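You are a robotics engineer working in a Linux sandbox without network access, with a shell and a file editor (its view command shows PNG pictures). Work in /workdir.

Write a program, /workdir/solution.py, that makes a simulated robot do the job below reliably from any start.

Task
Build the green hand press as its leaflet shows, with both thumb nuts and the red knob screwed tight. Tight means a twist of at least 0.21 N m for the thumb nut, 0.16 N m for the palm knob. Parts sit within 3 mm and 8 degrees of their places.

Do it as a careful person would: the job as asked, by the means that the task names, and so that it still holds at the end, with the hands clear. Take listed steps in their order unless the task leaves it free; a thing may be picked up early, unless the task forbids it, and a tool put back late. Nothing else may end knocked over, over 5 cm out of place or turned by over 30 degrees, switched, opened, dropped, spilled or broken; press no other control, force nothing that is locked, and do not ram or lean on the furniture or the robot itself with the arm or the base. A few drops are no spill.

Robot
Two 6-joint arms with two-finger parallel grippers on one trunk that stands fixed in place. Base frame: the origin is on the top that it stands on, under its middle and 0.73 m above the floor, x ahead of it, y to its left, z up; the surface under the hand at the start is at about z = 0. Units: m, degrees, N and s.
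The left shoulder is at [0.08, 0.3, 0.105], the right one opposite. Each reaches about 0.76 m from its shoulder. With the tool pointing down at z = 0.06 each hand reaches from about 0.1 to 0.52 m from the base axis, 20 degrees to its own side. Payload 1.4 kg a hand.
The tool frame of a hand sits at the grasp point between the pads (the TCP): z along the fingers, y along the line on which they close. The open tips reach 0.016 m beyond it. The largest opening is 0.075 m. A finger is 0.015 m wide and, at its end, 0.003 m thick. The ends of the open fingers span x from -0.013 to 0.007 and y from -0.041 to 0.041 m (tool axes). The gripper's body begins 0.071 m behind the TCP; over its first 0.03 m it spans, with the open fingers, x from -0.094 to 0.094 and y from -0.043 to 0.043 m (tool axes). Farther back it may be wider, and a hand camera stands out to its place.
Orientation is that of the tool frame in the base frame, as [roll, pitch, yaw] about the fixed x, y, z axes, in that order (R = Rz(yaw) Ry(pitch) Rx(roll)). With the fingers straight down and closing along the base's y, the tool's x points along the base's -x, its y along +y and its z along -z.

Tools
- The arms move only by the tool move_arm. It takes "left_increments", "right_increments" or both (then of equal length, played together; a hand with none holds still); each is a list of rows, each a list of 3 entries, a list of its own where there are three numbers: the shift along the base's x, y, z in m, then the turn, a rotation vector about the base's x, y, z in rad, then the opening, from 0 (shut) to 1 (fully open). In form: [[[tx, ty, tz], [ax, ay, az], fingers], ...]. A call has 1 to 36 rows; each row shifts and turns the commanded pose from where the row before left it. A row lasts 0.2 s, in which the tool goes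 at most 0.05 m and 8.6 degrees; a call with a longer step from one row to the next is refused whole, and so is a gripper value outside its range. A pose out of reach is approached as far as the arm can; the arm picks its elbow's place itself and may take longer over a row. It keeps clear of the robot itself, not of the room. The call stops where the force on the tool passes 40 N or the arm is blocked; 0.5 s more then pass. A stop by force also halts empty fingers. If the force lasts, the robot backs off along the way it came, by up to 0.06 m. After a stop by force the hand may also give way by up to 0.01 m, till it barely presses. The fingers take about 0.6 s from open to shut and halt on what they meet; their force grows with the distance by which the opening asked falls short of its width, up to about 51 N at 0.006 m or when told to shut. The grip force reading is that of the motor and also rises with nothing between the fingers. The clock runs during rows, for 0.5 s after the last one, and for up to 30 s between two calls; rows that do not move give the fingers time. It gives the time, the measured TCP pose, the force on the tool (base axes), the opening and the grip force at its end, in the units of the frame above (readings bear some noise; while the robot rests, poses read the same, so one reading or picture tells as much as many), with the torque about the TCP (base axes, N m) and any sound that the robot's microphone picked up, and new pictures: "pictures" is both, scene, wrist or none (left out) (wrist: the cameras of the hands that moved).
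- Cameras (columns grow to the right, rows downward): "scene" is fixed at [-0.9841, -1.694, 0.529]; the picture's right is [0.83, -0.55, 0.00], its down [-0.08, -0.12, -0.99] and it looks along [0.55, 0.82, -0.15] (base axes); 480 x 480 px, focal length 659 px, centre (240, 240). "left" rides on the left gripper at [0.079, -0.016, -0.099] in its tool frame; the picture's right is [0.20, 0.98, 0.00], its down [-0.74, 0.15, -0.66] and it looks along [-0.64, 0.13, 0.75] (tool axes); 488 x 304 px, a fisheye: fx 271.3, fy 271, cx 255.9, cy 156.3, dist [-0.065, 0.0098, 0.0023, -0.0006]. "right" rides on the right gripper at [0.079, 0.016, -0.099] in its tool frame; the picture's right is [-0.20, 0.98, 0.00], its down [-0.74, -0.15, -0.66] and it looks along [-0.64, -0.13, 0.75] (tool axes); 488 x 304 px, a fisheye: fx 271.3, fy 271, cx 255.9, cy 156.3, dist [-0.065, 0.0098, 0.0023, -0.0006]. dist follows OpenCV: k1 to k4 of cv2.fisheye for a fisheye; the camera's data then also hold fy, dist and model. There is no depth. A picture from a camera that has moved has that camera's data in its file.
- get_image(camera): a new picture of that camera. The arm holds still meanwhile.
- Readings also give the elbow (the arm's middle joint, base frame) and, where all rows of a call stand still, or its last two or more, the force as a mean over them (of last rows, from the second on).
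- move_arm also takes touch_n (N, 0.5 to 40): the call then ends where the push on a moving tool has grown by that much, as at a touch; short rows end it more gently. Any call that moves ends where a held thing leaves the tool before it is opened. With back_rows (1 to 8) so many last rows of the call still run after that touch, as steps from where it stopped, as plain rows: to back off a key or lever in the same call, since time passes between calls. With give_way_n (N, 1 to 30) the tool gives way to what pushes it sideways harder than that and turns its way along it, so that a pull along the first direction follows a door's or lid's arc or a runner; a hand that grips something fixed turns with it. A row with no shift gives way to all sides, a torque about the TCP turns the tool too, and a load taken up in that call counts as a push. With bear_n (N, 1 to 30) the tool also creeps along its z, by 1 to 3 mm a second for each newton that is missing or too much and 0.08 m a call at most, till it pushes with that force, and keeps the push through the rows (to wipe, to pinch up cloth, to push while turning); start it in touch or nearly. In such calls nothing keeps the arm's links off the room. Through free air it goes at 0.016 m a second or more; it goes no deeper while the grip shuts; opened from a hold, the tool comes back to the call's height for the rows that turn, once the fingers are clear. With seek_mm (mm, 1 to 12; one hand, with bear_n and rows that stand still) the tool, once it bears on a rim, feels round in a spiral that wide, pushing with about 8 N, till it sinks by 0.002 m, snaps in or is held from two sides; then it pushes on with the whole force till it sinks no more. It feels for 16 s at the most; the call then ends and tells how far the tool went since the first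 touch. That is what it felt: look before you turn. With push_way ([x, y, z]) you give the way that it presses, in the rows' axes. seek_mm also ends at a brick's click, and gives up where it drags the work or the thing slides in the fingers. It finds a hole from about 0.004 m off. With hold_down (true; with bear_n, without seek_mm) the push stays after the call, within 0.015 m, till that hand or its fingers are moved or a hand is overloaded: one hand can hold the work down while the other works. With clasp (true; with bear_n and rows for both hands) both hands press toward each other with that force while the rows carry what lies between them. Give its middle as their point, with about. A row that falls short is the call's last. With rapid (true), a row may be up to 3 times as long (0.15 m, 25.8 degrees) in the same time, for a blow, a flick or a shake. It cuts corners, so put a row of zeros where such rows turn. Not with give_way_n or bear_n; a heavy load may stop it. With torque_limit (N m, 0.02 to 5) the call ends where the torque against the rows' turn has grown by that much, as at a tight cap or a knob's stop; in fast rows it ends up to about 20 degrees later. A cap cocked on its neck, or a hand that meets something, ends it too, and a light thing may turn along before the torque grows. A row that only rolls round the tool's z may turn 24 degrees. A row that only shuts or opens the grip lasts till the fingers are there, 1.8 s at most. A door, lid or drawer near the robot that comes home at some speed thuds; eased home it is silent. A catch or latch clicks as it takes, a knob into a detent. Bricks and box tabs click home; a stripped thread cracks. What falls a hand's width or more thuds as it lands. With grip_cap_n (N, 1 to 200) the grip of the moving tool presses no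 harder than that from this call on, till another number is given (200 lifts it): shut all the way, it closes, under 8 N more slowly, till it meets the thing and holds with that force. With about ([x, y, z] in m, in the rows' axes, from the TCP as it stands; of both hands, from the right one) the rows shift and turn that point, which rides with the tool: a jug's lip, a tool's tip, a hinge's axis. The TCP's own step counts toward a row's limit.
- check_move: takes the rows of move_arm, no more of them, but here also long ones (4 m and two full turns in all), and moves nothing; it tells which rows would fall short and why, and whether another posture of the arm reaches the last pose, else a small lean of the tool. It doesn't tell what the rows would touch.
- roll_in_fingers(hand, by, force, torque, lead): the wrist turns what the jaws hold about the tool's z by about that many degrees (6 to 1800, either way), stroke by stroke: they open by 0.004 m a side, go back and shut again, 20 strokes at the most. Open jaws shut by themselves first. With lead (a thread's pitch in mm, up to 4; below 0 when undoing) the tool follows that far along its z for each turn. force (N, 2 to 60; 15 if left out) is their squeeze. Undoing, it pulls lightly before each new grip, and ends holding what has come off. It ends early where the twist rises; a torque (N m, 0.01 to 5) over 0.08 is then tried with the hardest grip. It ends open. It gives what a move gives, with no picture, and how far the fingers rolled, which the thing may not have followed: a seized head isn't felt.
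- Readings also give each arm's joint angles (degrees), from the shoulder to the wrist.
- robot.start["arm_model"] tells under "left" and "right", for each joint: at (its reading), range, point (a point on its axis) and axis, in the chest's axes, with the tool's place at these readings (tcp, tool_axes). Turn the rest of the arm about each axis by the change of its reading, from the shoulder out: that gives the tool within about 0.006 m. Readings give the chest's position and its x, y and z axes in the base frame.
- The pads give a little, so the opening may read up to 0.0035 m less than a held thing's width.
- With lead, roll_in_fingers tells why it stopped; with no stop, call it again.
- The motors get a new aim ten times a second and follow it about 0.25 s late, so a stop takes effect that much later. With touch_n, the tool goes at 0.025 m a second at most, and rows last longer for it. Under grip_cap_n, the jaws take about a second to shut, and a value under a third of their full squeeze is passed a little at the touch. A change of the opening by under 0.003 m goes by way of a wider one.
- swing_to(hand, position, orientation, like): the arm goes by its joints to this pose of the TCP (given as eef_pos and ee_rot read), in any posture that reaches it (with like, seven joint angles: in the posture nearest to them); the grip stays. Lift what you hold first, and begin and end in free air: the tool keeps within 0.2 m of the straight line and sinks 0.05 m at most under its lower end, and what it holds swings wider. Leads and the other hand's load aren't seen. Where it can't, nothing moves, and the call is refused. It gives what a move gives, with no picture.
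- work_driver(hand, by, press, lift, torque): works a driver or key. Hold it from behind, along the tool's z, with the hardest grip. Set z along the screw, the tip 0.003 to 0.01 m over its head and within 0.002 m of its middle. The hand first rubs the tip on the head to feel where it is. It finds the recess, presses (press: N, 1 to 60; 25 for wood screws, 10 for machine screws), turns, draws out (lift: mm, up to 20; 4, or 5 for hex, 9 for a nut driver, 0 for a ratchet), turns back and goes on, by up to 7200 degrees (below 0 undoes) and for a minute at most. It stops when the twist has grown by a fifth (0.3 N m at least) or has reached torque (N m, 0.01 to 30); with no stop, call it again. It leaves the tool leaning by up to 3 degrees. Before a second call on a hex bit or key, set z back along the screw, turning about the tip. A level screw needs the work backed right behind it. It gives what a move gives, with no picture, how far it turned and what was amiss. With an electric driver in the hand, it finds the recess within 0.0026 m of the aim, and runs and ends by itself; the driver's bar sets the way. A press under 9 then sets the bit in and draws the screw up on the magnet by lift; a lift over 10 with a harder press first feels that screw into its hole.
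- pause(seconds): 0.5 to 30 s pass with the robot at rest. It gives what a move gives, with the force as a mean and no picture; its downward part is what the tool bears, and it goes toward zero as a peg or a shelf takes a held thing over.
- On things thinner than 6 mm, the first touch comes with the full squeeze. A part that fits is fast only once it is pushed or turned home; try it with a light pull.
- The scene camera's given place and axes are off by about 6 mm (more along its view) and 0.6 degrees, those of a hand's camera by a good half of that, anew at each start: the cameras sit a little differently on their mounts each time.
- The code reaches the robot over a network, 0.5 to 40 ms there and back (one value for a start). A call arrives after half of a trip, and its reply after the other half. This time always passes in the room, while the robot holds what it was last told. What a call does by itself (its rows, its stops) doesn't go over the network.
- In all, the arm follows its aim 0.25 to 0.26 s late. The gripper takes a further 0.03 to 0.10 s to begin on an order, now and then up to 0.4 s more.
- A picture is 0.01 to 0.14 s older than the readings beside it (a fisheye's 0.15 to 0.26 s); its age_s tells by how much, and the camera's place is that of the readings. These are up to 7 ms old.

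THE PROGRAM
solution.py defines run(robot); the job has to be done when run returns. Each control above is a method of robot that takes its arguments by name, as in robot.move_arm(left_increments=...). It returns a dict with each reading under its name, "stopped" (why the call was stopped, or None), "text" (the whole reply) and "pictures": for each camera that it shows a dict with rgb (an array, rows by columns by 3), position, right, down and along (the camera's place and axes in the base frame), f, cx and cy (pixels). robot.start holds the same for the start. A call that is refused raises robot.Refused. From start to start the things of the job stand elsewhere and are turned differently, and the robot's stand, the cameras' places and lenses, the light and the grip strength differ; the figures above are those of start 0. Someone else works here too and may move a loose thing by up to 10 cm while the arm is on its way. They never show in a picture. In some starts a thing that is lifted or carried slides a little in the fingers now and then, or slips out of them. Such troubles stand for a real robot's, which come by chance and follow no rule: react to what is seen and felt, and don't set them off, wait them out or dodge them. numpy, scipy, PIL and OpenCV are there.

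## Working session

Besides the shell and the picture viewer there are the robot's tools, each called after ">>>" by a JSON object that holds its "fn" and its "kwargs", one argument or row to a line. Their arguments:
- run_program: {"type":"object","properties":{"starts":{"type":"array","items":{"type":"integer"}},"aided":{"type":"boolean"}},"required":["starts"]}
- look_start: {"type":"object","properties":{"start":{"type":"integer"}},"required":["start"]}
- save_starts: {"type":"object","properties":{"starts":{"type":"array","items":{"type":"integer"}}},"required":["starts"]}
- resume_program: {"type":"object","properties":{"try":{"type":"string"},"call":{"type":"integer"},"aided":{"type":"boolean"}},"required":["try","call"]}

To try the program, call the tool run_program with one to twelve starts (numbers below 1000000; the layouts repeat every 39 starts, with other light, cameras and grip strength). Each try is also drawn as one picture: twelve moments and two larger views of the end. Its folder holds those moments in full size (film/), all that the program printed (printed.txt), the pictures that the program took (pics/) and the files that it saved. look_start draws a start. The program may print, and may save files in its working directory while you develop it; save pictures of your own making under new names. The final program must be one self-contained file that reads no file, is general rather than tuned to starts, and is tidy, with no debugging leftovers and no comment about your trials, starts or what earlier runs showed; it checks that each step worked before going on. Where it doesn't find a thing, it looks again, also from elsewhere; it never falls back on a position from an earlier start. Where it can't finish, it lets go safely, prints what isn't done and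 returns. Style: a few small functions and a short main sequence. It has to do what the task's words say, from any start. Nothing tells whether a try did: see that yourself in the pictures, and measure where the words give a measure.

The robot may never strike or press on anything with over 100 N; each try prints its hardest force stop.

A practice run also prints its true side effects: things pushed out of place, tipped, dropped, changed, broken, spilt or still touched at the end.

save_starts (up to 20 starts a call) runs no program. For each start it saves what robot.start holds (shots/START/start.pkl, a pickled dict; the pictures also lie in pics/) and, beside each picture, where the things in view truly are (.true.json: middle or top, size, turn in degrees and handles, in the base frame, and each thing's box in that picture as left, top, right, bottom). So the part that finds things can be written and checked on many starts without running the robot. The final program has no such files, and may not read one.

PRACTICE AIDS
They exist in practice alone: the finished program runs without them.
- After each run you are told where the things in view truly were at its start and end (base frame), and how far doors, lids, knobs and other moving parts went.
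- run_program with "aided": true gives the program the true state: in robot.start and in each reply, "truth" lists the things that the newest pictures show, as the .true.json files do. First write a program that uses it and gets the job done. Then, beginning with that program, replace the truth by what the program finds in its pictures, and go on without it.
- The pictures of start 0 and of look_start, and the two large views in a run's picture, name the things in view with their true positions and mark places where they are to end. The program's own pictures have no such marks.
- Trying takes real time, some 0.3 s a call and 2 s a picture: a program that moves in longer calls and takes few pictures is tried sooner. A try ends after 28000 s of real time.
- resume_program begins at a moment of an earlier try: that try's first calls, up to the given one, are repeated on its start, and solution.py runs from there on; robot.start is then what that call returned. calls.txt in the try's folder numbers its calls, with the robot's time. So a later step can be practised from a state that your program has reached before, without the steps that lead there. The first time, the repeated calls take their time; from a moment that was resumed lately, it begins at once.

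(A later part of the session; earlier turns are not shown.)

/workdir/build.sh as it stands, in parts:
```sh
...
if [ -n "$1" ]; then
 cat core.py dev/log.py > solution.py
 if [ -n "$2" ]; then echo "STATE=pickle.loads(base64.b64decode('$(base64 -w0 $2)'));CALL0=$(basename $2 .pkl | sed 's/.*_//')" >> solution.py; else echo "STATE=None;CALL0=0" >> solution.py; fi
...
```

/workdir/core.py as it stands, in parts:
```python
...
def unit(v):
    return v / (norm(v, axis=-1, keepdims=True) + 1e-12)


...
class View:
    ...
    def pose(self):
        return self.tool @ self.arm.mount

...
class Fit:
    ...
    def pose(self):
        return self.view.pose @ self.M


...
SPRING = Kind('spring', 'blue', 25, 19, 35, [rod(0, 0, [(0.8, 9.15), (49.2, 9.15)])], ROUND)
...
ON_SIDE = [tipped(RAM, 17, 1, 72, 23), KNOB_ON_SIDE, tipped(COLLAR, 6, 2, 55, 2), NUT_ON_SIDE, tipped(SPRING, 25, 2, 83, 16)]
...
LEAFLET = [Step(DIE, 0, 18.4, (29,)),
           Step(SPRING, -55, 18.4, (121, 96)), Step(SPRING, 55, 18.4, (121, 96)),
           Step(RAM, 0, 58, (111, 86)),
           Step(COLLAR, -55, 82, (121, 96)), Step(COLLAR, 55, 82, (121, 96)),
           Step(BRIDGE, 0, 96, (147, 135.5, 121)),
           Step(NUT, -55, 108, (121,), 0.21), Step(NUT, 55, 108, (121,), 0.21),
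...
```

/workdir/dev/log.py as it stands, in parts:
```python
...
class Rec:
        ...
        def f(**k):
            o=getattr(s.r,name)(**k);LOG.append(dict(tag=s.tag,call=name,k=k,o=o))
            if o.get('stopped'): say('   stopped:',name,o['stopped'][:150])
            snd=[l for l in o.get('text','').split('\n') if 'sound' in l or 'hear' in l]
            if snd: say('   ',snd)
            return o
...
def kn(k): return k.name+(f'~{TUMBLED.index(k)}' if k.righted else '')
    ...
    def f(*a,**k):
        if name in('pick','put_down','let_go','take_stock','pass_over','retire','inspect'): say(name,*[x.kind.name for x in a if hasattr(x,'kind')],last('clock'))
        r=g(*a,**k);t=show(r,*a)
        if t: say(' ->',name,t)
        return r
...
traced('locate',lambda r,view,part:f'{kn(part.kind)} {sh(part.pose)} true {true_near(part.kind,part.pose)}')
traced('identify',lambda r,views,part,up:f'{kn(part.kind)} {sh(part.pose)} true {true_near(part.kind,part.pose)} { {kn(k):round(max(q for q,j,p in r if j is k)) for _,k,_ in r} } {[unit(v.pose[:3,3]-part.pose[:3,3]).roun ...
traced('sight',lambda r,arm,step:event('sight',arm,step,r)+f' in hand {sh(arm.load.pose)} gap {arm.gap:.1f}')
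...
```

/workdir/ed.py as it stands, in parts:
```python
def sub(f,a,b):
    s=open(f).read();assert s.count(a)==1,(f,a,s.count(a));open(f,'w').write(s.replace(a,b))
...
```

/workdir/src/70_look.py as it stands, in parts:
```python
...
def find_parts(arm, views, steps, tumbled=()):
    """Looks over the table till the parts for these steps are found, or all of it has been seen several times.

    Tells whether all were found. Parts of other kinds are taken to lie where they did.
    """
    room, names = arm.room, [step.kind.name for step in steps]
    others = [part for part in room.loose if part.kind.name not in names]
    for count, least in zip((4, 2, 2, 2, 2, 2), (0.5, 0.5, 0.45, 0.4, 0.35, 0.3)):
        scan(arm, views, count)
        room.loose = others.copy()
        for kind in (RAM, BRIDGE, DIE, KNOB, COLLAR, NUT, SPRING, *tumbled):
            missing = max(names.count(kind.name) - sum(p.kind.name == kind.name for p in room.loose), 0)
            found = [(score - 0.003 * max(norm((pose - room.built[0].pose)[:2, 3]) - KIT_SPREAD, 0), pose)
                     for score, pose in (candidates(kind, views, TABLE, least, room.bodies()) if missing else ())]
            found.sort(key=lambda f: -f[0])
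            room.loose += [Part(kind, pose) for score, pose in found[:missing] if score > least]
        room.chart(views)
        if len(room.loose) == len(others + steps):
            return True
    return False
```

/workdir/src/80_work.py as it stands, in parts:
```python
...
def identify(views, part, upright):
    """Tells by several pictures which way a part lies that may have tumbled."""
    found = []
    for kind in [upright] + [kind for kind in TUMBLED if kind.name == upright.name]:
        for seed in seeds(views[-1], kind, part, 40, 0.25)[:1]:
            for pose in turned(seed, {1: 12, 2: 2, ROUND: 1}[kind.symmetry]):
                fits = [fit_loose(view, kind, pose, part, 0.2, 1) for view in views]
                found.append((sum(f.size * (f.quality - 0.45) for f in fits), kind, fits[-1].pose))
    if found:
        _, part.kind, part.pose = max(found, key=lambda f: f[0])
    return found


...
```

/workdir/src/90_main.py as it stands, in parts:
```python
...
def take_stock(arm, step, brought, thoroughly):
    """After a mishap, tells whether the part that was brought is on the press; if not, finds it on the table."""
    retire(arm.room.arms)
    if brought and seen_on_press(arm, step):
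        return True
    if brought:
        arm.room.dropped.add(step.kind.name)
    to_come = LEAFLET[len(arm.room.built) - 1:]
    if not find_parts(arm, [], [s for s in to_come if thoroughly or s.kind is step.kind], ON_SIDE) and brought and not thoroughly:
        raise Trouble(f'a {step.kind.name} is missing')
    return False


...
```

```bash
cd /workdir; cat src/10_geom.py src/20_kin.py
```

```text
"""Builds the hand press with the left hand, guided by its camera.

Lengths are in mm and angles in rad; poses are 4 x 4 matrices.
"""
from contextlib import suppress
from copy import copy
from dataclasses import dataclass
from functools import cached_property
from itertools import product

import cv2
import numpy as np
from numpy.linalg import inv, norm
from scipy.ndimage import distance_transform_edt, map_coordinates
from scipy.optimize import least_squares
from scipy.spatial.transform import Rotation

DEG = np.pi / 180
ROUND = 36      # the symmetry of a round thing: it is tried in so many turns
DICE = np.random.default_rng(0)


class Trouble(Exception):
    """A step did not work."""


# ---------------------------------------------------------------- poses and solids

def frame(R=np.eye(3), p=(0, 0, 0)):
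    M = np.zeros(np.broadcast_shapes(np.shape(R)[:-2], np.shape(p)[:-1]) + (4, 4))
    M[..., :3, :3], M[..., :3, 3], M[..., 3, 3] = R, p, 1
    return M


def turn(w):
    return Rotation.from_rotvec(np.reshape(w, (-1, 3))).as_matrix().reshape(np.shape(w)[:-1] + (3, 3))


def turn_of(M):
    return Rotation.from_matrix(M[..., :3, :3].reshape(-1, 3, 3)).as_rotvec().reshape(M.shape[:-2] + (3,))


def twist(x):
    return frame(turn(x[..., 3:]), x[..., :3])


def untwist(M):
    return np.concatenate([M[..., :3, 3], turn_of(M)], -1)


def at(x=0, y=0, z=0, yaw=0):
    return frame(turn([0, 0, yaw]), (x, y, z))


def apply(M, points):
    return points @ np.swapaxes(M[..., :3, :3], -1, -2) + M[..., None, :3, 3]


def unit(v):
    return v / (norm(v, axis=-1, keepdims=True) + 1e-12)


def nearest_turn(pose, like, symmetry):
    """The pose, turned about its upright axis in a way that doesn't matter, as near as can be to another."""
    x, y, _ = pose[:3, :3].T @ like[:3, 0]
    yaw, step = np.arctan2(y, x), 2 * np.pi / symmetry
    return pose @ at(yaw=yaw if symmetry == ROUND else step * round(yaw / step))


def pointing(yaw, pitch=0, roll=0):
    """Tool axes: fingers down, camera looking along yaw, tips swung that way by pitch."""
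    return Rotation.from_euler('ZYX', [yaw, -pitch, roll]).as_matrix() @ np.diag([-1., 1, -1])


class Solid:
    """A convex body lofted through rings of corners, lowest first; one ring alone is a rim."""

    def __init__(self, rings, tint=(0, 0, 0)):
        V = np.array(rings, float)
        W = np.roll(V, -1, 1)
        up = np.broadcast_to([0, 0, 1.], V[:1].shape)
        side = unit(np.cross(W[1:] - V[:-1], V[1:] - W[:-1]))
        faces = np.concatenate([-up if len(V) > 1 else up, side, up])

        def join(*arrays):
            return np.concatenate([a.reshape(-1, 3) for a in arrays])
        self.tint, self.rim, self.corners = tint, len(V) == 1, join(V)
        self.starts, self.ends = join(V, V[:-1]), join(W, V[1:])
        self.beside = join(faces[:-1], np.roll(side, 1, 1)), join(faces[1:], side)
        self.sharp = ((self.beside[0] * self.beside[1]).sum(1) < 0.6) | self.rim
        self.normals = join(side, -up[:, 0], up[:, 0])
        self.offsets = (self.normals * join(V[:-1], V[0, 0], V[-1, 0])).sum(1)

    def moved(self, M):
        other, R = copy(self), M[:3, :3]
        other.corners, other.starts, other.ends = (apply(M, p) for p in (self.corners, self.starts, self.ends))
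        other.normals, *other.beside = (n @ R.T for n in (self.normals, *self.beside))
        other.offsets = self.offsets + other.normals @ M[:3, 3]
        return other

    def hides(self, points, eye, margin):
        if self.rim:
            return np.zeros(len(points), bool)
        f = points @ self.normals.T - self.offsets - margin
        g = eye @ self.normals.T - self.offsets - margin
        with np.errstate(all='ignore'):
            t = f / (f - g)
        enters = np.where(f > 0, np.where(g > 0, 2, t), 0).max(-1)
        leaves = np.where((g > 0) & (f <= 0), t, 1).min(-1)
        return enters < leaves


def rod(x, y, profile, tint=(0, 0, 0), sides=24):
    """profile: (height, radius) pairs."""
    a = np.arange(sides) * 2 * np.pi / sides
    return Solid([np.c_[x + r * np.cos(a), y + r * np.sin(a), z + 0 * a] for z, r in profile], tint)


def box(a, b, profile, tint=(0, 0, 0)):
    """Half sizes a and b; profile: (height, inset) pairs."""
    return Solid([[(i * (a - c), j * (b - c), z) for i, j in ((1, 1), (-1, 1), (-1, -1), (1, -1))]
                  for z, c in profile], tint)


def slab(x0, x1, y0, y1, z0, z1):
    return Solid([[(x1, y1, z), (x0, y1, z), (x0, y0, z), (x1, y0, z)] for z in (z0, z1)])


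def distance(bodies, points, far=120):
    """How far each point is from the nearest of the (solids, pose) bodies, up to far."""
    flat = points.reshape(-1, 3)
    nearest = np.full(len(flat), float(far))
    for solids, pose in bodies:
        corners = apply(pose, np.concatenate([s.corners for s in solids]))
        near = ((flat > corners.min(0) - far) & (flat < corners.max(0) + far)).all(1)
        local = apply(inv(pose), flat[near])
        for s in solids:
            if not s.rim and near.any():
                nearest[near] = np.minimum(nearest[near], (s.normals @ local.T - s.offsets[:, None]).max(0))
    return nearest.reshape(points.shape[:-1])


# ---------------------------------------------------------------- the arm's geometry

GIVE = np.array([0, 1, 0.5, 1.9, 4.2, 0]) * DEG / 300   # how far each joint sags, for each mm of the hand's lever
PRELOAD = np.array([0, 1.5, 0.2, 0, 0, 0]) * DEG        # the share of that which the readings allow for
HAND_MIDDLE = np.array([[-35, 0, -120]])
STAND = ([rod(12, 0, [(0, 44), (75, 44)], sides=12),         # the robot's pole and the feet of its arms
          rod(0, 0, [(0, 40), (700, 40)], sides=12).moved(frame(turn([0, -0.3, 0]), (19, 0, 0)))]
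         + [slab(24, 95, y - 124, y + 124, 0, 63) for y in (-300, 300)]), np.eye(4)


class Chain:
    """Kinematics of one arm; joint angles may come in batches."""

    def __init__(self, start, side):
        model = start['arm_model'][side]
        live = [i for i, axis in enumerate(model['axis']) if any(axis)]
        chest = frame(np.transpose(start['chest axes']), np.multiply(start['chest position'], 1000))
        self.points = apply(chest, np.array(model['point'])[live] * 1000)
        axes = unit(np.array(model['axis'])[live])
        sense = np.sign(axes.sum(1))                    # the two arms count some joints in opposite ways
        self.axes = axes * sense[:, None] @ chest[:3, :3].T
        self.live, self.scale, self.give = live, sense * DEG, 0
        self.home = self.posture(model['at'])
        self.low, self.high = np.sort([self.posture(ends) for ends in np.transpose(model['range'])], axis=0)
        self.home_tool = chest @ frame(np.transpose(model['tool_axes']), np.multiply(model['tcp'], 1000))

    def posture(self, degrees):
        return (np.array(degrees)[self.live] - [0, 0, 0, 0, 90, 0]) * self.scale

    def corrected(self, offsets, shift):
        """The chain of an arm whose joints are off by offsets, and whose tool at home is off by shift."""
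        true = copy(self)
        true.home, true.give = self.home + PRELOAD - offsets, GIVE
        shift = shift + (self.home_tool - true.tool(self.home))[:3, 3]
        true.points, true.home_tool = self.points + shift, at(*shift) @ self.home_tool
        return true

    def links(self, q):
        """Joint points, joint axes and the tool's pose."""
        M, points, axes = np.eye(4), [], []
        for k, (p, a) in enumerate(zip(self.points, self.axes)):
            R = turn(a * (q[..., k, None] - self.home[k]))
            M = M @ frame(R, p - R @ p)
            points.append(M[..., :3, :3] @ p + M[..., :3, 3])
            axes.append(M[..., :3, :3] @ a)
        points, axes, tool = np.stack(points, -2), np.stack(axes, -2), M @ self.home_tool
        sag = axes * (self.give * np.cross(apply(tool, HAND_MIDDLE) - points, axes)[..., 2])[..., None]
        drop = np.cross(sag, tool[..., None, :3, 3] - points).sum(-2)
        return points, axes, frame(turn(sag.sum(-2)) @ tool[..., :3, :3], tool[..., :3, 3] + drop)

    def tool(self, q):
        return self.links(q)[2]

    def guess(self, goal):
        """A posture from which solve converges."""
        x, y = np.moveaxis(goal[..., :2, 3] - self.points[0, :2], -1, 0)
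        q = np.broadcast_to(self.home, x.shape + (6,)).copy()
        q[..., 0] = np.arctan2(y, x)
        heading = np.arctan2(-goal[..., 0, 1], goal[..., 1, 1])
        q[..., 5] = (heading - q[..., 0] + np.pi) % (2 * np.pi) - np.pi
        return q

    def solve(self, goal, q, low, high, tip=np.zeros(3)):
        """Joint angles for a tool pose, and the angle and length by which they miss it.

        At a joint's limit the tool leans, and the tip (in tool axes) keeps its place.
        """
        for _ in range(12):
            q = np.clip(q, low, high)
            points, axes, tool = self.links(q)
            here = tool[..., :3, :3] @ tip + tool[..., :3, 3]
            miss = np.concatenate([goal[..., :3, :3] @ tip + goal[..., :3, 3] - here,
                                   20 * turn_of(goal @ inv(tool))], -1)
            J = np.concatenate([np.cross(axes, here[..., None, :] - points), 20 * axes], -1)
            step = np.linalg.solve(J @ np.swapaxes(J, -1, -2) + 0.1 * np.eye(6), J @ miss[..., None])[..., 0]
            J = J * ~(((q >= high) & (step > 0)) | ((q <= low) & (step < 0)))[..., None]
            step = np.linalg.solve(J @ np.swapaxes(J, -1, -2) + 0.1 * np.eye(6), J @ miss[..., None])[..., 0]
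            q = q + step / np.maximum(1, abs(step).max(-1, keepdims=True) / 0.4)
        return np.clip(q, low, high), norm(miss[..., 3:], axis=-1) / 20, norm(miss[..., :3], axis=-1)


def hand_balls(gap, side):
    """Balls (x, y, z, radius) that cover the hand, in tool axes."""
    finger = [(14.3, 1.7, (5.5, 0.5, -5)), (5, 3, (4, -4, -12)), (-6, 4, (3, -5, -13, -21)), (-18, 5.5, (2, -9, -20, -31)),
              (-32, 8.5, (-1, -14, -27, -40)), (-53, 12, (-4, -24, -44, -64, -80))]
    balls = [(x, s * (gap / 2 + r), z, r) for z, r, xs in finger for x in xs for s in (1, -1)]
    balls += [(x, y, -76, 16) for x in (-6, -30, -54, -78) for y in (-30, -10, 10, 30)]
    balls += [(-44, 0, z, 31) for z in (-110, -145, -180)]
    y = -16 if side == 'left' else 16
    balls += [(-15 + 100 * t, y * t, -115 + 10 * t, 8) for t in (.15, .3, .45, .6, .75)] + [(85, y, -105, 18)]
    return np.array(balls, float)


def arm_balls(points, axes):
    """Centres and radii of balls that cover the upper arm, the forearm and the wrist."""
    t = np.linspace(0, 1, 6)[:, None]
    shoulder, elbow, wrist, cross = (points[..., k, None, :] for k in (1, 2, 3, 4))
    along = unit(wrist - elbow)
    corner = elbow + 14 * along + 58 * np.cross(along, axes[..., 2, None, :])
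    centres = [shoulder + t[2:] * (elbow - shoulder), corner + t * (wrist - corner), cross + 20 * axes[..., 4, None, :]]
    return np.concatenate(centres, -2), np.array([38, 38, 48, 77, 54, 44, 36, 36, 36, 44, 50.])
```

```bash
cd /workdir; grep -h -- '-> identify' runs/036*/dev.txt | sed -E 's/\[array.*//; s/^\[[0-9]+\] +-> identify //; s/\[[-0-9. ]+\] true \(array\(\[[^]]*\]\)//' | cut -c1-170
```

```text
knob~5 , 52.0, 56) {'knob': 7, 'knob~1': -13, 'knob~5': 58, 'knob~6': -21} 
knob , 105.0, 0) {'knob': 43, 'knob~1': 3, 'knob~5': 26, 'knob~6': -21} 
thumb nut , -4.0, 0) {'thumb nut': 55, 'thumb nut~3': -2, 'thumb nut~7': 8} 
ram , -102.0, 0) {'ram': 259, 'ram~0': -71} 
knob , 55.0, 0) {'knob': 34, 'knob~1': -10, 'knob~5': 18, 'knob~6': -44} 
thumb nut~7 , 28.0, 180) {'thumb nut': 47, 'thumb nut~3': 3, 'thumb nut~7': 72} 
thumb nut~3 , -49.0, 90) {'thumb nut': -4, 'thumb nut~3': 42, 'thumb nut~7': -33} 
thumb nut , -132.0, 0) {'thumb nut': 56, 'thumb nut~3': -8, 'thumb nut~7': 13} 
spring~4 , -21.0, 90) {'spring': -21, 'spring~4': 48} 
spring , 104.0, 0) {'spring': 51, 'spring~4': -15} 
ram , -139.0, 0) {'ram': 273, 'ram~0': -91} 
knob~5 , -109.0, 56) {'knob': 15, 'knob~1': -6, 'knob~5': 38, 'knob~6': -34} 
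knob , -131.0, 0) {'knob': 34, 'knob~1': -5, 'knob~5': 21, 'knob~6': -41} 
thumb nut~7 , 146.0, 180) {'thumb nut': 46, 'thumb nut~3': -4, 'thumb nut~7': 72} 
thumb nut~3 , -59.0, 90) {'thumb nut': -14, 'thumb nut~3': 57, 'thumb nut~7': -39} 
thumb nut , 5.0, 0) {'thumb nut': 49, 'thumb nut~3': -1, 'thumb nut~7': 1} 
knob , -13.0, 0) {'knob': 31, 'knob~1': -3, 'knob~5': 23, 'knob~6': -18} 
knob , -64.0, 0) {'knob': 37, 'knob~1': 5, 'knob~5': 17, 'knob~6': -27} 
knob~5 , -28.0, 56) {'knob': 8, 'knob~1': -6, 'knob~5': 40, 'knob~6': -43} 
knob , 85.0, 0) {'knob': 35, 'knob~1': -3, 'knob~5': 31, 'knob~6': -28} 
thumb nut , -87.0, 0) {'thumb nut': 44, 'thumb nut~3': 4, 'thumb nut~7': 4} 
ram~0 , 41.0, 0) {'ram~0': -124} 
ram , 41.0, 0) {'ram': 280, 'ram~0': -166} 
knob , -151.0, 0) {'knob': 34, 'knob~1': 5, 'knob~5': 21, 'knob~6': -36} 
thumb nut , 173.0, 0) {'thumb nut': 42, 'thumb nut~3': -9, 'thumb nut~7': 1} 
spring~4 , 59.0, 90) {'spring': -18, 'spring~4': 29} 
spring , 26.0, 0) {'spring': 56, 'spring~4': -16} 
ram , 63.0, 0) {'ram': 195, 'ram~0': -148} 
knob~6 , 16.0, 180) {'knob': 10, 'knob~1': -4, 'knob~5': 14, 'knob~6': 54} 
knob~1 , 180.0, 90) {'knob': -3, 'knob~1': 62, 'knob~5': 4, 'knob~6': -28} 
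knob , -71.0, 0) {'knob': 43, 'knob~1': 13, 'knob~5': 17, 'knob~6': -24} 
thumb nut , 167.0, 0) {'thumb nut': 46, 'thumb nut~3': 0, 'thumb nut~7': 4} 
spring~4 , -20.0, 90) {'spring': -18, 'spring~4': 27} 
spring , -156.0, 0) {'spring': 45, 'spring~4': -29} 
knob~6 , -31.0, 180) {'knob': 10, 'knob~1': -8, 'knob~5': 9, 'knob~6': 71} 
knob~1 , 177.0, 92) {'knob': 7, 'knob~1': 54, 'knob~5': 1, 'knob~6': -29} 
knob , -85.0, 0) {'knob': 31, 'knob~1': -1, 'knob~5': 21, 'knob~6': -27} 
```

```bash
cd /workdir; mkdir -p old/ctx9a; cp src/* old/ctx9a/; python3 - <<'E'
from ed import *
sub('src/80_work.py','''    if found:
        _, part.kind, part.pose = max(found, key=lambda f: f[0])
    return found
''','''    _, part.kind, part.pose = max(found, key=lambda f: f[0])
''')
sub('src/80_work.py','''may have tumbled."""
    found = []
''','''may have tumbled."""
    found = [(0, part.kind, part.pose)]
''')
sub('src/70_look.py','''    Tells whether all were found. Parts of other kinds are taken to lie where they did.
''','''    Tells whether all were found. Parts of other kinds are taken to lie where they did.
    The tumbled kinds are looked for only if a first round doesn't show the parts upright.
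''')
sub('src/70_look.py','''NUT, SPRING, *tumbled):''','''NUT, SPRING, *(tumbled if len(views) > 4 else ())):''')
sub('src/90_main.py','''    to_come = LEAFLET[len(arm.room.built) - 1:]
    if not find_parts(arm, [], [s for s in to_come if thoroughly or s.kind is step.kind], ON_SIDE) and brought and not thoroughly:
''','''    wanted = [s for s in LEAFLET[len(arm.room.built) - 1:] if thoroughly or s.kind is step.kind]
    if not find_parts(arm, [], wanted, ON_SIDE) and brought and not thoroughly:
''')
sub('dev/log.py',''' { {kn(k):round(max(q for q,j,p in r if j is k)) for _,k,_ in r} } {[unit(v.pose[:3,3]-part.pose[:3,3]).round(1) for v in views]}''','')
E
./build.sh dev/m2.py; awk 'length>125{print FILENAME": "FNR": "length}' src/*; export OMP_NUM_THREADS=1; timeout 400 python3 mock.py 3 7 2>&1 | tail -25 | cut -c1-200
```

```text
src/40_parts.py: 65: 130
src/40_parts.py: 68: 132
src/40_parts.py: 77: 133
src/50_arm.py: 65: 126
src/60_plan.py: 68: 129
src/70_look.py: 10: 126
3 die7/20 ring9/-5 ring9/-5 ram12/5 llar6/0 llar6/0 idge12/25  nut7/0 stroke210/0  nut7/0 stroke210/0 knob12/10 stroke210/0 59s
7 die7/20 ring9/-5 ring9/-5 ram5/0 llar6/0 llar6/0 idge12/10r  nut7/0 stroke210/0  nut7/20 stroke210/0 knob12/5 stroke210/0 56s
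```

>>> {"fn": "run_program", "kwargs": {
  "starts": [81,84,85,86,87,88,89,90,93,94,95,97],
  "aided": true
}}

```text
start 81: the program ran to its end; ended at 1468 s after 635 calls; force stops 0; side effects: none; picture: runs/037_start81/film.png
truly, at the start (base frame, m): brass die middle [0.411, 0.416, 0.008], turned -171.0 degrees; press ram middle [0.455, 0.293, 0.045], turned -108.0 degrees; press bridge middle [0.467, 0.009, 0.006], turned 69.0 degrees; return spring middle [0.258, 0.424, 0.025], turned -34.0 degrees; stop collar middle [0.277, 0.167, 0.006], turned 154.0 degrees; return spring middle [0.247, 0.296, 0.025], turned 141.0 degrees; stop collar middle [0.157, 0.193, 0.006], turned -45.0 degrees; thumb nut middle [0.426, 0.164, 0.007], turned 12.0 degrees; thumb nut middle [0.294, 0.028, 0.007], turned -142.0 degrees; palm knob middle [0.293, -0.115, 0.015], turned 149.0 degrees; separator drum middle [0.455, -0.254, 0.031], turned -86.0 degrees; orange rotor middle [0.273, -0.262, 0.013], turned -70.0 degrees; rotor nut middle [0.243, -0.357, 0.007], turned 90.0 degrees; catch cup middle [0.468, -0.482, 0.028], turned 90.0 degrees; gate rest middle [0.238, -0.452, 0.007], turned 0.0 degrees; hand press leaflet middle [0.626, 0.162, 0.133], turned -93.0 degrees
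truly, at the end (base frame, m): brass die middle [0.321, 0.193, 0.026], turned 90.0 degrees; press ram middle [0.455, 0.293, 0.045], turned -108.0 degrees; press bridge middle [0.467, 0.009, 0.006], turned 69.0 degrees; return spring middle [0.258, 0.424, 0.025], turned -34.0 degrees; stop collar middle [0.277, 0.167, 0.006], turned 154.0 degrees; return spring middle [0.247, 0.296, 0.025], turned 141.0 degrees; stop collar middle [0.157, 0.193, 0.006], turned -45.0 degrees; thumb nut middle [0.426, 0.164, 0.007], turned 12.0 degrees; thumb nut middle [0.294, 0.028, 0.007], turned -142.0 degrees; palm knob middle [0.293, -0.115, 0.015], turned 149.0 degrees; hand press leaflet middle [0.626, 0.162, 0.133], turned -93.0 degrees; orange rotor middle [0.273, -0.262, 0.013], turned -70.0 degrees; rotor nut middle [0.243, -0.357, 0.007], turned 90.0 degrees; gate rest middle [0.238, -0.452, 0.007], turned 0.0 degrees; separator drum middle [0.455, -0.254, 0.031], turned -86.0 degrees; catch cup middle [0.468, -0.482, 0.028], turned 90.0 degrees
[76] the die slipped out of the fingers
[138] a die is missing
[199] a die is missing
[263] no die was found
[320] a die is missing
[382] a die is missing
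[447] no die was found
[511] a die is missing
[576] a die is missing
[635] no die was found
Traceback (most recent call last):
  File "solution.py", line 1628, in run
    do_step(left,LEAFLET[i]);checkpoint(room,i+1)
    ~~~~~~~^^^^^^^^^^^^^^^^^
  File "solution.py", line 1517, in do_step
    raise Trouble(f'the {step.kind.name} could not be fitted')
<run_path>.Trouble: the die could not be fitted
[635] built 0 cpu 216.396049626

start 84: the program ran to its end; ended at 1599 s after 922 calls; force stops 0; side effects: none; picture: runs/037_start84/film.png
truly, at the start (base frame, m): brass die middle [0.102, 0.586, 0.008], turned 26.0 degrees; press ram middle [0.408, 0.417, 0.045], turned -87.0 degrees; press bridge middle [0.233, 0.201, 0.006], turned 155.0 degrees; return spring middle [0.473, 0.761, 0.025], turned -144.0 degrees; stop collar middle [0.237, 0.592, 0.006], turned 136.0 degrees; return spring middle [0.34, 0.592, 0.025], turned 26.0 degrees; stop collar middle [0.284, 0.549, 0.006], turned -172.0 degrees; thumb nut middle [0.346, 0.312, 0.007], turned 145.0 degrees; thumb nut middle [0.262, 0.387, 0.007], turned 138.0 degrees; palm knob middle [0.283, 0.317, 0.015], turned -138.0 degrees; feed hopper middle [0.398, -0.287, 0.023], turned 90.0 degrees; catch cup middle [0.468, -0.182, 0.028], turned 90.0 degrees; hand press leaflet middle [0.586, 0.398, 0.133], turned -97.0 degrees; gate rest middle [0.238, -0.152, 0.007], turned 0.0 degrees; separator drum middle [0.455, 0.046, 0.031], turned -86.0 degrees; spring separator leaflet middle [0.632, -0.122, 0.133], turned -90.0 degrees
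truly, at the end (base frame, m): brass die middle [0.348, 0.488, 0.026], turned 91.0 degrees; press ram middle [0.348, 0.488, 0.103], turned -90.0 degrees; press bridge middle [0.347, 0.488, 0.102], turned -90.0 degrees; thumb nut middle [0.348, 0.543, 0.114], turned 168.0 degrees; thumb nut middle [0.348, 0.433, 0.114], turned 36.0 degrees; palm knob middle [0.348, 0.488, 0.15], turned -13.0 degrees; feed hopper middle [0.398, -0.287, 0.023], turned 90.0 degrees; gate rest middle [0.238, -0.152, 0.007], turned 0.0 degrees; catch cup middle [0.468, -0.182, 0.028], turned 90.0 degrees; rotor nut middle [0.243, -0.057, 0.007], turned 90.0 degrees; orange rotor middle [0.273, 0.038, 0.013], turned -70.0 degrees; hand press leaflet middle [0.586, 0.398, 0.133], turned -97.0 degrees; separator drum middle [0.455, 0.046, 0.031], turned -86.0 degrees; spring separator leaflet middle [0.632, -0.122, 0.133], turned -90.0 degrees
[81] the die slipped out of the fingers
[547] the thumb nut slipped out of the fingers
[922] built 10 cpu 180.794502247

start 85: the program ran to its end; ended at 1314 s after 767 calls; force stops 0; side effects: none; picture: runs/037_start85/film.png
truly, at the start (base frame, m): brass die middle [0.23, 0.089, 0.008], turned -78.0 degrees; press ram middle [0.155, 0.362, 0.045], turned -85.0 degrees; press bridge middle [0.444, -0.059, 0.006], turned 36.0 degrees; return spring middle [0.45, 0.231, 0.025], turned 141.0 degrees; stop collar middle [0.236, 0.363, 0.006], turned 94.0 degrees; return spring middle [0.403, 0.294, 0.025], turned -103.0 degrees; stop collar middle [0.45, 0.143, 0.006], turned -69.0 degrees; thumb nut middle [0.491, 0.357, 0.007], turned 57.0 degrees; thumb nut middle [0.354, 0.075, 0.007], turned -157.0 degrees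; palm knob middle [0.246, 0.199, 0.015], turned 45.0 degrees; separator drum middle [0.455, -0.254, 0.031], turned -86.0 degrees; orange rotor middle [0.273, -0.262, 0.013], turned -70.0 degrees; rotor nut middle [0.243, -0.357, 0.007], turned 90.0 degrees; catch cup middle [0.468, -0.482, 0.028], turned 90.0 degrees; hand press leaflet middle [0.624, 0.184, 0.133], turned -90.0 degrees; gate rest middle [0.238, -0.452, 0.007], turned 0.0 degrees
truly, at the end (base frame, m): brass die middle [0.348, 0.188, 0.026], turned -90.0 degrees; press ram middle [0.348, 0.188, 0.103], turned -90.0 degrees; press bridge middle [0.348, 0.189, 0.102], turned -90.0 degrees; return spring middle [0.348, 0.133, 0.043], turned 61.0 degrees; thumb nut middle [0.348, 0.133, 0.114], turned -88.0 degrees; thumb nut middle [0.348, 0.243, 0.114], turned -150.0 degrees; palm knob middle [0.348, 0.188, 0.15], turned 103.0 degrees; orange rotor middle [0.273, -0.262, 0.013], turned -70.0 degrees; rotor nut middle [0.243, -0.357, 0.007], turned 90.0 degrees; gate rest middle [0.238, -0.452, 0.007], turned 0.0 degrees; separator drum middle [0.455, -0.254, 0.031], turned -86.0 degrees; catch cup middle [0.468, -0.482, 0.028], turned 90.0 degrees; feed hopper middle [0.398, -0.587, 0.023], turned 90.0 degrees; hand press leaflet middle [0.624, 0.184, 0.133], turned -90.0 degrees; spring separator leaflet middle [0.632, -0.422, 0.133], turned -90.0 degrees
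[767] built 10 cpu 134.263223546

start 86: the program ran to its end; ended at 1468 s after 874 calls; force stops 0; side effects: none; picture: runs/037_start86/film.png
truly, at the start (base frame, m): brass die middle [0.249, 0.181, 0.008], turned 95.0 degrees; press ram middle [0.427, 0.303, 0.045], turned 89.0 degrees; press bridge middle [0.411, 0.011, 0.006], turned -160.0 degrees; return spring middle [0.371, 0.357, 0.025], turned 140.0 degrees; stop collar middle [0.14, 0.244, 0.006], turned 26.0 degrees; return spring middle [0.271, 0.367, 0.025], turned 153.0 degrees; stop collar middle [0.296, 0.431, 0.006], turned -22.0 degrees; thumb nut middle [0.249, 0.084, 0.007], turned 62.0 degrees; thumb nut middle [0.434, 0.11, 0.007], turned 173.0 degrees; palm knob middle [0.293, -0.127, 0.015], turned 126.0 degrees; separator drum middle [0.455, -0.254, 0.031], turned -86.0 degrees; orange rotor middle [0.273, -0.262, 0.013], turned -70.0 degrees; rotor nut middle [0.243, -0.357, 0.007], turned 90.0 degrees; hand press leaflet middle [0.616, 0.254, 0.133], turned -93.0 degrees; catch cup middle [0.468, -0.482, 0.028], turned 90.0 degrees; gate rest middle [0.238, -0.452, 0.007], turned 0.0 degrees
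truly, at the end (base frame, m): press ram middle [0.348, 0.188, 0.103], turned 90.0 degrees; press bridge middle [0.348, 0.188, 0.102], turned 89.0 degrees; return spring middle [0.347, 0.133, 0.043], turned 172.0 degrees; thumb nut middle [0.348, 0.243, 0.114], turned 37.0 degrees; thumb nut middle [0.348, 0.133, 0.114], turned -162.0 degrees; palm knob middle [0.348, 0.188, 0.15], turned 66.0 degrees; orange rotor middle [0.273, -0.262, 0.013], turned -70.0 degrees; rotor nut middle [0.243, -0.357, 0.007], turned 90.0 degrees; gate rest middle [0.238, -0.452, 0.007], turned 0.0 degrees; separator drum middle [0.455, -0.254, 0.031], turned -86.0 degrees; catch cup middle [0.468, -0.482, 0.028], turned 90.0 degrees; feed hopper middle [0.398, -0.587, 0.023], turned 90.0 degrees; hand press leaflet middle [0.616, 0.254, 0.133], turned -93.0 degrees; spring separator leaflet middle [0.632, -0.422, 0.133], turned -90.0 degrees
[874] built 10 cpu 156.122644381

start 87: the program ran to its end; ended at 1655 s after 957 calls; force stops 1, the hardest at 40 N; side effects: none; picture: runs/037_start87/film.png
truly, at the start (base frame, m): brass die middle [0.116, 0.122, 0.008], turned -142.0 degrees; press ram middle [0.417, 0.22, 0.045], turned 63.0 degrees; press bridge middle [0.373, -0.02, 0.006], turned -101.0 degrees; return spring middle [0.392, 0.365, 0.025], turned 146.0 degrees; stop collar middle [0.192, 0.13, 0.006], turned 6.0 degrees; return spring middle [0.239, 0.106, 0.025], turned 109.0 degrees; thumb nut middle [0.265, 0.26, 0.007], turned 116.0 degrees; thumb nut middle [0.437, 0.049, 0.007], turned 88.0 degrees; palm knob middle [0.127, 0.031, 0.015], turned 14.0 degrees; separator drum middle [0.405, -0.304, 0.031], turned -86.0 degrees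; orange rotor middle [0.223, -0.312, 0.013], turned -70.0 degrees; hand press leaflet middle [0.582, 0.138, 0.133], turned -90.0 degrees; spring separator leaflet middle [0.582, -0.472, 0.133], turned -90.0 degrees; catch cup middle [0.418, -0.532, 0.028], turned 90.0 degrees; rotor nut middle [0.193, -0.407, 0.007], turned 90.0 degrees; feed hopper middle [0.348, -0.637, 0.023], turned 90.0 degrees
truly, at the end (base frame, m): brass die middle [0.298, 0.138, 0.026], turned -90.0 degrees; press ram middle [0.298, 0.138, 0.103], turned 90.0 degrees; press bridge middle [0.297, 0.138, 0.102], turned -90.0 degrees; return spring middle [0.297, 0.194, 0.043], turned 100.0 degrees; return spring middle [0.298, 0.084, 0.043], turned -131.0 degrees; thumb nut middle [0.298, 0.083, 0.114], turned 7.0 degrees; thumb nut middle [0.298, 0.193, 0.114], turned 126.0 degrees; palm knob middle [0.298, 0.138, 0.15], turned -98.0 degrees; orange rotor middle [0.223, -0.312, 0.013], turned -70.0 degrees; separator drum middle [0.405, -0.304, 0.031], turned -86.0 degrees; rotor nut middle [0.193, -0.407, 0.007], turned 90.0 degrees; gate rest middle [0.188, -0.502, 0.007], turned 0.0 degrees; catch cup middle [0.418, -0.532, 0.028], turned 90.0 degrees; hand press leaflet middle [0.582, 0.138, 0.133], turned -90.0 degrees; spring separator leaflet middle [0.582, -0.472, 0.133], turned -90.0 degrees; feed hopper middle [0.348, -0.637, 0.023], turned 90.0 degrees
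[149] the spring slipped out of the fingers
[889] the hand did not get down to the knob
[957] built 10 cpu 185.530206742

start 88: the program ran to its end; ended at 1418 s after 849 calls; force stops 0; side effects: none; picture: runs/037_start88/film.png
truly, at the start (base frame, m): brass die middle [0.085, 0.118, 0.008], turned 163.0 degrees; press ram middle [0.434, 0.271, 0.045], turned -90.0 degrees; press bridge middle [0.393, 0.001, 0.006], turned -87.0 degrees; return spring middle [0.174, 0.264, 0.025], turned -7.0 degrees; stop collar middle [0.331, 0.329, 0.006], turned -87.0 degrees; return spring middle [0.237, 0.185, 0.025], turned 152.0 degrees; stop collar middle [0.312, 0.052, 0.006], turned 30.0 degrees; thumb nut middle [0.287, 0.187, 0.007], turned 146.0 degrees; thumb nut middle [0.496, 0.235, 0.007], turned 1.0 degrees; palm knob middle [0.207, 0.001, 0.015], turned -118.0 degrees; separator drum middle [0.455, -0.254, 0.031], turned -86.0 degrees; orange rotor middle [0.273, -0.262, 0.013], turned -70.0 degrees; rotor nut middle [0.243, -0.357, 0.007], turned 90.0 degrees; catch cup middle [0.468, -0.482, 0.028], turned 90.0 degrees; hand press leaflet middle [0.635, 0.212, 0.133], turned -90.0 degrees; gate rest middle [0.238, -0.452, 0.007], turned 0.0 degrees
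truly, at the end (base frame, m): brass die middle [0.348, 0.188, 0.026], turned 90.0 degrees; press ram middle [0.348, 0.188, 0.103], turned -90.0 degrees; press bridge middle [0.348, 0.189, 0.102], turned -90.0 degrees; return spring middle [0.349, 0.133, 0.043], turned 69.0 degrees; thumb nut middle [0.348, 0.243, 0.114], turned 113.0 degrees; thumb nut middle [0.348, 0.133, 0.114], turned 36.0 degrees; palm knob middle [0.348, 0.188, 0.15], turned -70.0 degrees; orange rotor middle [0.273, -0.262, 0.013], turned -70.0 degrees; rotor nut middle [0.243, -0.357, 0.007], turned 90.0 degrees; gate rest middle [0.238, -0.452, 0.007], turned 0.0 degrees; separator drum middle [0.455, -0.254, 0.031], turned -86.0 degrees; catch cup middle [0.468, -0.482, 0.028], turned 90.0 degrees; feed hopper middle [0.398, -0.587, 0.023], turned 90.0 degrees; spring separator leaflet middle [0.632, -0.422, 0.133], turned -90.0 degrees; hand press leaflet middle [0.635, 0.212, 0.133], turned -90.0 degrees
[61] the die is not where it was seen
[849] built 10 cpu 149.425424368

start 89: the program ran to its end; ended at 1282 s after 745 calls; force stops 0; side effects: none; picture: runs/037_start89/film.png
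truly, at the start (base frame, m): brass die middle [0.265, 0.396, 0.008], turned 40.0 degrees; press ram middle [0.191, 0.234, 0.045], turned 78.0 degrees; press bridge middle [0.399, 0.064, 0.006], turned 174.0 degrees; return spring middle [0.349, 0.348, 0.025], turned 132.0 degrees; stop collar middle [0.207, 0.112, 0.006], turned -135.0 degrees; return spring middle [0.295, 0.163, 0.025], turned -164.0 degrees; stop collar middle [0.404, 0.239, 0.006], turned -76.0 degrees; thumb nut middle [0.452, -0.025, 0.007], turned -77.0 degrees; thumb nut middle [0.155, 0.107, 0.007], turned 55.0 degrees; palm knob middle [0.15, 0.014, 0.015], turned -131.0 degrees; separator drum middle [0.455, -0.254, 0.031], turned -86.0 degrees; orange rotor middle [0.273, -0.262, 0.013], turned -70.0 degrees; rotor nut middle [0.243, -0.357, 0.007], turned 90.0 degrees; catch cup middle [0.468, -0.482, 0.028], turned 90.0 degrees; hand press leaflet middle [0.601, 0.163, 0.133], turned -89.0 degrees; gate rest middle [0.238, -0.452, 0.007], turned 0.0 degrees
truly, at the end (base frame, m): brass die middle [0.348, 0.188, 0.026], turned -90.0 degrees; press ram middle [0.348, 0.188, 0.103], turned 90.0 degrees; press bridge middle [0.348, 0.189, 0.102], turned 90.0 degrees; return spring middle [0.349, 0.133, 0.043], turned 31.0 degrees; thumb nut middle [0.348, 0.133, 0.114], turned 8.0 degrees; thumb nut middle [0.348, 0.243, 0.114], turned 90.0 degrees; palm knob middle [0.348, 0.188, 0.15], turned -126.0 degrees; orange rotor middle [0.273, -0.262, 0.013], turned -70.0 degrees; rotor nut middle [0.243, -0.357, 0.007], turned 90.0 degrees; gate rest middle [0.238, -0.452, 0.007], turned 0.0 degrees; separator drum middle [0.455, -0.254, 0.031], turned -86.0 degrees; catch cup middle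 [0.468, -0.482, 0.028], turned 90.0 degrees; feed hopper middle [0.398, -0.587, 0.023], turned 90.0 degrees; hand press leaflet middle [0.601, 0.163, 0.133], turned -89.0 degrees; spring separator leaflet middle [0.632, -0.422, 0.133], turned -90.0 degrees
[745] built 10 cpu 130.498303309

start 90: the program ran to its end; ended at 1701 s after 1103 calls; force stops 0; side effects: none; picture: runs/037_start90/film.png
truly, at the start (base frame, m): brass die middle [0.146, -0.033, 0.008], turned 99.0 degrees; press ram middle [0.373, 0.314, 0.045], turned -14.0 degrees; press bridge middle [0.342, -0.11, 0.006], turned -173.0 degrees; return spring middle [0.408, -0.017, 0.025], turned 28.0 degrees; stop collar middle [0.301, -0.03, 0.006], turned 71.0 degrees; return spring middle [0.123, 0.052, 0.025], turned -149.0 degrees; stop collar middle [0.227, 0.22, 0.006], turned -146.0 degrees; thumb nut middle [0.226, 0.023, 0.007], turned 43.0 degrees; thumb nut middle [0.344, 0.023, 0.007], turned 2.0 degrees; palm knob middle [0.169, 0.259, 0.015], turned 173.0 degrees; separator drum middle [0.405, -0.304, 0.031], turned -86.0 degrees; orange rotor middle [0.223, -0.312, 0.013], turned -70.0 degrees; hand press leaflet middle [0.565, 0.134, 0.133], turned -90.0 degrees; spring separator leaflet middle [0.582, -0.472, 0.133], turned -90.0 degrees; catch cup middle [0.418, -0.532, 0.028], turned 90.0 degrees; rotor nut middle [0.193, -0.407, 0.007], turned 90.0 degrees
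truly, at the end (base frame, m): brass die middle [0.298, 0.138, 0.026], turned 90.0 degrees; press ram middle [0.298, 0.138, 0.103], turned -90.0 degrees; press bridge middle [0.298, 0.139, 0.102], turned 90.0 degrees; return spring middle [0.297, 0.194, 0.043], turned 37.0 degrees; stop collar middle [0.299, 0.193, 0.088], turned 111.0 degrees; return spring middle [0.298, 0.083, 0.043], turned -150.0 degrees; stop collar middle [0.298, 0.083, 0.088], turned -53.0 degrees; thumb nut middle [0.298, 0.083, 0.114], turned -29.0 degrees; thumb nut middle [0.298, 0.193, 0.114], turned 72.0 degrees; palm knob middle [0.298, 0.138, 0.15], turned -178.0 degrees; orange rotor middle [0.223, -0.312, 0.013], turned -70.0 degrees; separator drum middle [0.405, -0.304, 0.031], turned -86.0 degrees; rotor nut middle [0.193, -0.407, 0.007], turned 90.0 degrees; gate rest middle [0.188, -0.502, 0.007], turned 0.0 degrees; catch cup middle [0.418, -0.532, 0.028], turned 90.0 degrees; hand press leaflet middle [0.565, 0.134, 0.133], turned -90.0 degrees
[938] the knob did not go on
[1103] built 10 cpu 207.175972661

start 93: the program ran to its end; ended at 1531 s after 904 calls; force stops 0; side effects: none; picture: runs/037_start93/film.png
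truly, at the start (base frame, m): brass die middle [0.203, -0.088, 0.008], turned -19.0 degrees; press ram middle [0.458, 0.353, 0.045], turned 103.0 degrees; press bridge middle [0.438, 0.023, 0.006], turned 27.0 degrees; return spring middle [0.273, 0.102, 0.025], turned -40.0 degrees; stop collar middle [0.155, 0.232, 0.006], turned -77.0 degrees; return spring middle [0.342, 0.059, 0.025], turned -180.0 degrees; stop collar middle [0.307, 0.447, 0.006], turned -160.0 degrees; thumb nut middle [0.26, 0.007, 0.007], turned -78.0 degrees; thumb nut middle [0.47, 0.205, 0.007], turned 64.0 degrees; palm knob middle [0.25, 0.227, 0.015], turned 53.0 degrees; separator drum middle [0.455, -0.254, 0.031], turned -86.0 degrees; orange rotor middle [0.273, -0.262, 0.013], turned -70.0 degrees; rotor nut middle [0.243, -0.357, 0.007], turned 90.0 degrees; catch cup middle [0.468, -0.482, 0.028], turned 90.0 degrees; hand press leaflet middle [0.627, 0.222, 0.133], turned -92.0 degrees; gate rest middle [0.238, -0.452, 0.007], turned 0.0 degrees
truly, at the end (base frame, m): brass die middle [0.348, 0.188, 0.026], turned -90.0 degrees; press ram middle [0.348, 0.188, 0.103], turned 90.0 degrees; press bridge middle [0.348, 0.188, 0.102], turned -90.0 degrees; return spring middle [0.348, 0.133, 0.043], turned 61.0 degrees; stop collar middle [0.348, 0.133, 0.088], turned -115.0 degrees; thumb nut middle [0.348, 0.243, 0.114], turned -62.0 degrees; thumb nut middle [0.348, 0.133, 0.114], turned 77.0 degrees; palm knob middle [0.348, 0.188, 0.15], turned 112.0 degrees; orange rotor middle [0.273, -0.262, 0.013], turned -70.0 degrees; rotor nut middle [0.243, -0.357, 0.007], turned 90.0 degrees; gate rest middle [0.238, -0.452, 0.007], turned 0.0 degrees; separator drum middle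 [0.455, -0.254, 0.031], turned -86.0 degrees; catch cup middle [0.468, -0.482, 0.028], turned 90.0 degrees; feed hopper middle [0.398, -0.587, 0.023], turned 90.0 degrees; hand press leaflet middle [0.627, 0.222, 0.133], turned -92.0 degrees; spring separator leaflet middle [0.632, -0.422, 0.133], turned -90.0 degrees
[904] built 10 cpu 156.525617921

start 94: the program ran to its end; ended at 1388 s after 814 calls; force stops 0; side effects: none; picture: runs/037_start94/film.png
truly, at the start (base frame, m): brass die middle [0.359, -0.006, 0.008], turned 117.0 degrees; press ram middle [0.464, 0.427, 0.045], turned -78.0 degrees; press bridge middle [0.45, 0.184, 0.006], turned -128.0 degrees; return spring middle [0.298, 0.198, 0.025], turned -129.0 degrees; stop collar middle [0.425, 0.077, 0.006], turned -42.0 degrees; return spring middle [0.301, 0.334, 0.025], turned -97.0 degrees; stop collar middle [0.354, 0.431, 0.006], turned 28.0 degrees; thumb nut middle [0.214, 0.366, 0.007], turned -135.0 degrees; thumb nut middle [0.426, 0.281, 0.007], turned -10.0 degrees; palm knob middle [0.201, 0.212, 0.015], turned 161.0 degrees; separator drum middle [0.455, -0.204, 0.031], turned -86.0 degrees; catch cup middle [0.468, -0.432, 0.028], turned 90.0 degrees; orange rotor middle [0.273, -0.212, 0.013], turned -70.0 degrees; rotor nut middle [0.243, -0.307, 0.007], turned 90.0 degrees; gate rest middle [0.238, -0.402, 0.007], turned 0.0 degrees; hand press leaflet middle [0.629, 0.225, 0.133], turned -89.0 degrees
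truly, at the end (base frame, m): press ram middle [0.348, 0.238, 0.103], turned -90.0 degrees; press bridge middle [0.348, 0.239, 0.102], turned 90.0 degrees; thumb nut middle [0.348, 0.293, 0.114], turned 154.0 degrees; thumb nut middle [0.348, 0.183, 0.114], turned -43.0 degrees; palm knob middle [0.348, 0.238, 0.15], turned 162.0 degrees; rotor nut middle [0.243, -0.307, 0.007], turned 90.0 degrees; orange rotor middle [0.273, -0.212, 0.013], turned -70.0 degrees; gate rest middle [0.238, -0.402, 0.007], turned 0.0 degrees; separator drum middle [0.455, -0.204, 0.031], turned -86.0 degrees; catch cup middle [0.468, -0.432, 0.028], turned 90.0 degrees; feed hopper middle [0.398, -0.537, 0.023], turned 90.0 degrees; hand press leaflet middle [0.629, 0.225, 0.133], turned -89.0 degrees; spring separator leaflet middle [0.632, -0.372, 0.133], turned -90.0 degrees
[433] the thumb nut slipped out of the fingers
[814] built 10 cpu 155.132788312

start 95: the program ran to its end; ended at 1249 s after 756 calls; force stops 0; side effects: none; picture: runs/037_start95/film.png
truly, at the start (base frame, m): brass die middle [0.409, 0.077, 0.008], turned 118.0 degrees; press ram middle [0.411, 0.331, 0.045], turned 94.0 degrees; press bridge middle [0.236, -0.118, 0.006], turned 121.0 degrees; return spring middle [0.223, 0.267, 0.025], turned -158.0 degrees; stop collar middle [0.432, 0.214, 0.006], turned -90.0 degrees; return spring middle [0.298, 0.196, 0.025], turned 46.0 degrees; stop collar middle [0.181, 0.416, 0.006], turned 170.0 degrees; thumb nut middle [0.15, 0.158, 0.007], turned -134.0 degrees; thumb nut middle [0.168, 0.0, 0.007], turned -113.0 degrees; palm knob middle [0.281, 0.126, 0.015], turned 161.0 degrees; separator drum middle [0.455, -0.254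, 0.031], turned -86.0 degrees; orange rotor middle [0.273, -0.262, 0.013], turned -70.0 degrees; rotor nut middle [0.243, -0.357, 0.007], turned 90.0 degrees; catch cup middle [0.468, -0.482, 0.028], turned 90.0 degrees; gate rest middle [0.238, -0.452, 0.007], turned 0.0 degrees; spring separator leaflet middle [0.632, -0.422, 0.133], turned -90.0 degrees
truly, at the end (base frame, m): brass die middle [0.348, 0.188, 0.026], turned 90.0 degrees; press ram middle [0.348, 0.188, 0.103], turned 90.0 degrees; press bridge middle [0.347, 0.188, 0.102], turned 90.0 degrees; return spring middle [0.348, 0.133, 0.043], turned -127.0 degrees; stop collar middle [0.348, 0.133, 0.088], turned -60.0 degrees; thumb nut middle [0.348, 0.243, 0.114], turned -133.0 degrees; thumb nut middle [0.348, 0.133, 0.114], turned -99.0 degrees; palm knob middle [0.348, 0.188, 0.15], turned 133.0 degrees; orange rotor middle [0.273, -0.262, 0.013], turned -70.0 degrees; rotor nut middle [0.243, -0.357, 0.007], turned 90.0 degrees; gate rest middle [0.238, -0.452, 0.007], turned 0.0 degrees; separator drum middle [0.455, -0.254, 0.031], turned -86.0 degrees; catch cup middle [0.468, -0.482, 0.028], turned 90.0 degrees; feed hopper middle [0.398, -0.587, 0.023], turned 90.0 degrees; spring separator leaflet middle [0.632, -0.422, 0.133], turned -90.0 degrees; hand press leaflet middle [0.596, 0.083, 0.133], turned -98.0 degrees
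[756] built 10 cpu 133.092053182

start 97: the program ran to its end; ended at 1594 s after 921 calls; force stops 0; side effects: none; picture: runs/037_start97/film.png
truly, at the start (base frame, m): brass die middle [0.272, -0.131, 0.008], turned 179.0 degrees; press ram middle [0.396, 0.323, 0.045], turned -151.0 degrees; press bridge middle [0.255, 0.143, 0.006], turned 57.0 degrees; return spring middle [0.36, 0.07, 0.025], turned 133.0 degrees; stop collar middle [0.478, 0.417, 0.006], turned -84.0 degrees; return spring middle [0.261, 0.386, 0.025], turned -108.0 degrees; stop collar middle [0.16, 0.228, 0.006], turned -156.0 degrees; thumb nut middle [0.369, -0.058, 0.007], turned 21.0 degrees; thumb nut middle [0.464, -0.103, 0.007], turned 56.0 degrees; palm knob middle [0.46, 0.183, 0.015], turned 55.0 degrees; separator drum middle [0.455, -0.254, 0.031], turned -86.0 degrees; orange rotor middle [0.273, -0.262, 0.013], turned -70.0 degrees; rotor nut middle [0.243, -0.357, 0.007], turned 90.0 degrees; catch cup middle [0.468, -0.482, 0.028], turned 90.0 degrees; gate rest middle [0.238, -0.452, 0.007], turned 0.0 degrees; spring separator leaflet middle [0.632, -0.422, 0.133], turned -90.0 degrees
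truly, at the end (base frame, m): brass die middle [0.348, 0.188, 0.026], turned 90.0 degrees; press ram middle [0.348, 0.188, 0.103], turned 90.0 degrees; press bridge middle [0.348, 0.188, 0.102], turned 90.0 degrees; return spring middle [0.347, 0.133, 0.043], turned 82.0 degrees; stop collar middle [0.348, 0.133, 0.088], turned 172.0 degrees; thumb nut middle [0.348, 0.133, 0.114], turned 17.0 degrees; thumb nut middle [0.348, 0.243, 0.114], turned -64.0 degrees; palm knob middle [0.348, 0.188, 0.15], turned 105.0 degrees; orange rotor middle [0.273, -0.262, 0.013], turned -70.0 degrees; rotor nut middle [0.243, -0.357, 0.007], turned 90.0 degrees; gate rest middle [0.238, -0.452, 0.007], turned 0.0 degrees; separator drum middle [0.455, -0.254, 0.031], turned -86.0 degrees; catch cup middle [0.468, -0.482, 0.028], turned 90.0 degrees; feed hopper middle [0.398, -0.587, 0.023], turned 90.0 degrees; spring separator leaflet middle [0.632, -0.422, 0.133], turned -90.0 degrees; hand press leaflet middle [0.618, 0.141, 0.133], turned -89.0 degrees
[599] the hand did not get down to the thumb nut
[634] the arm was stopped on its way: left hand out of reach, approached as far as the arm can
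[921] built 10 cpu 153.374923338
```

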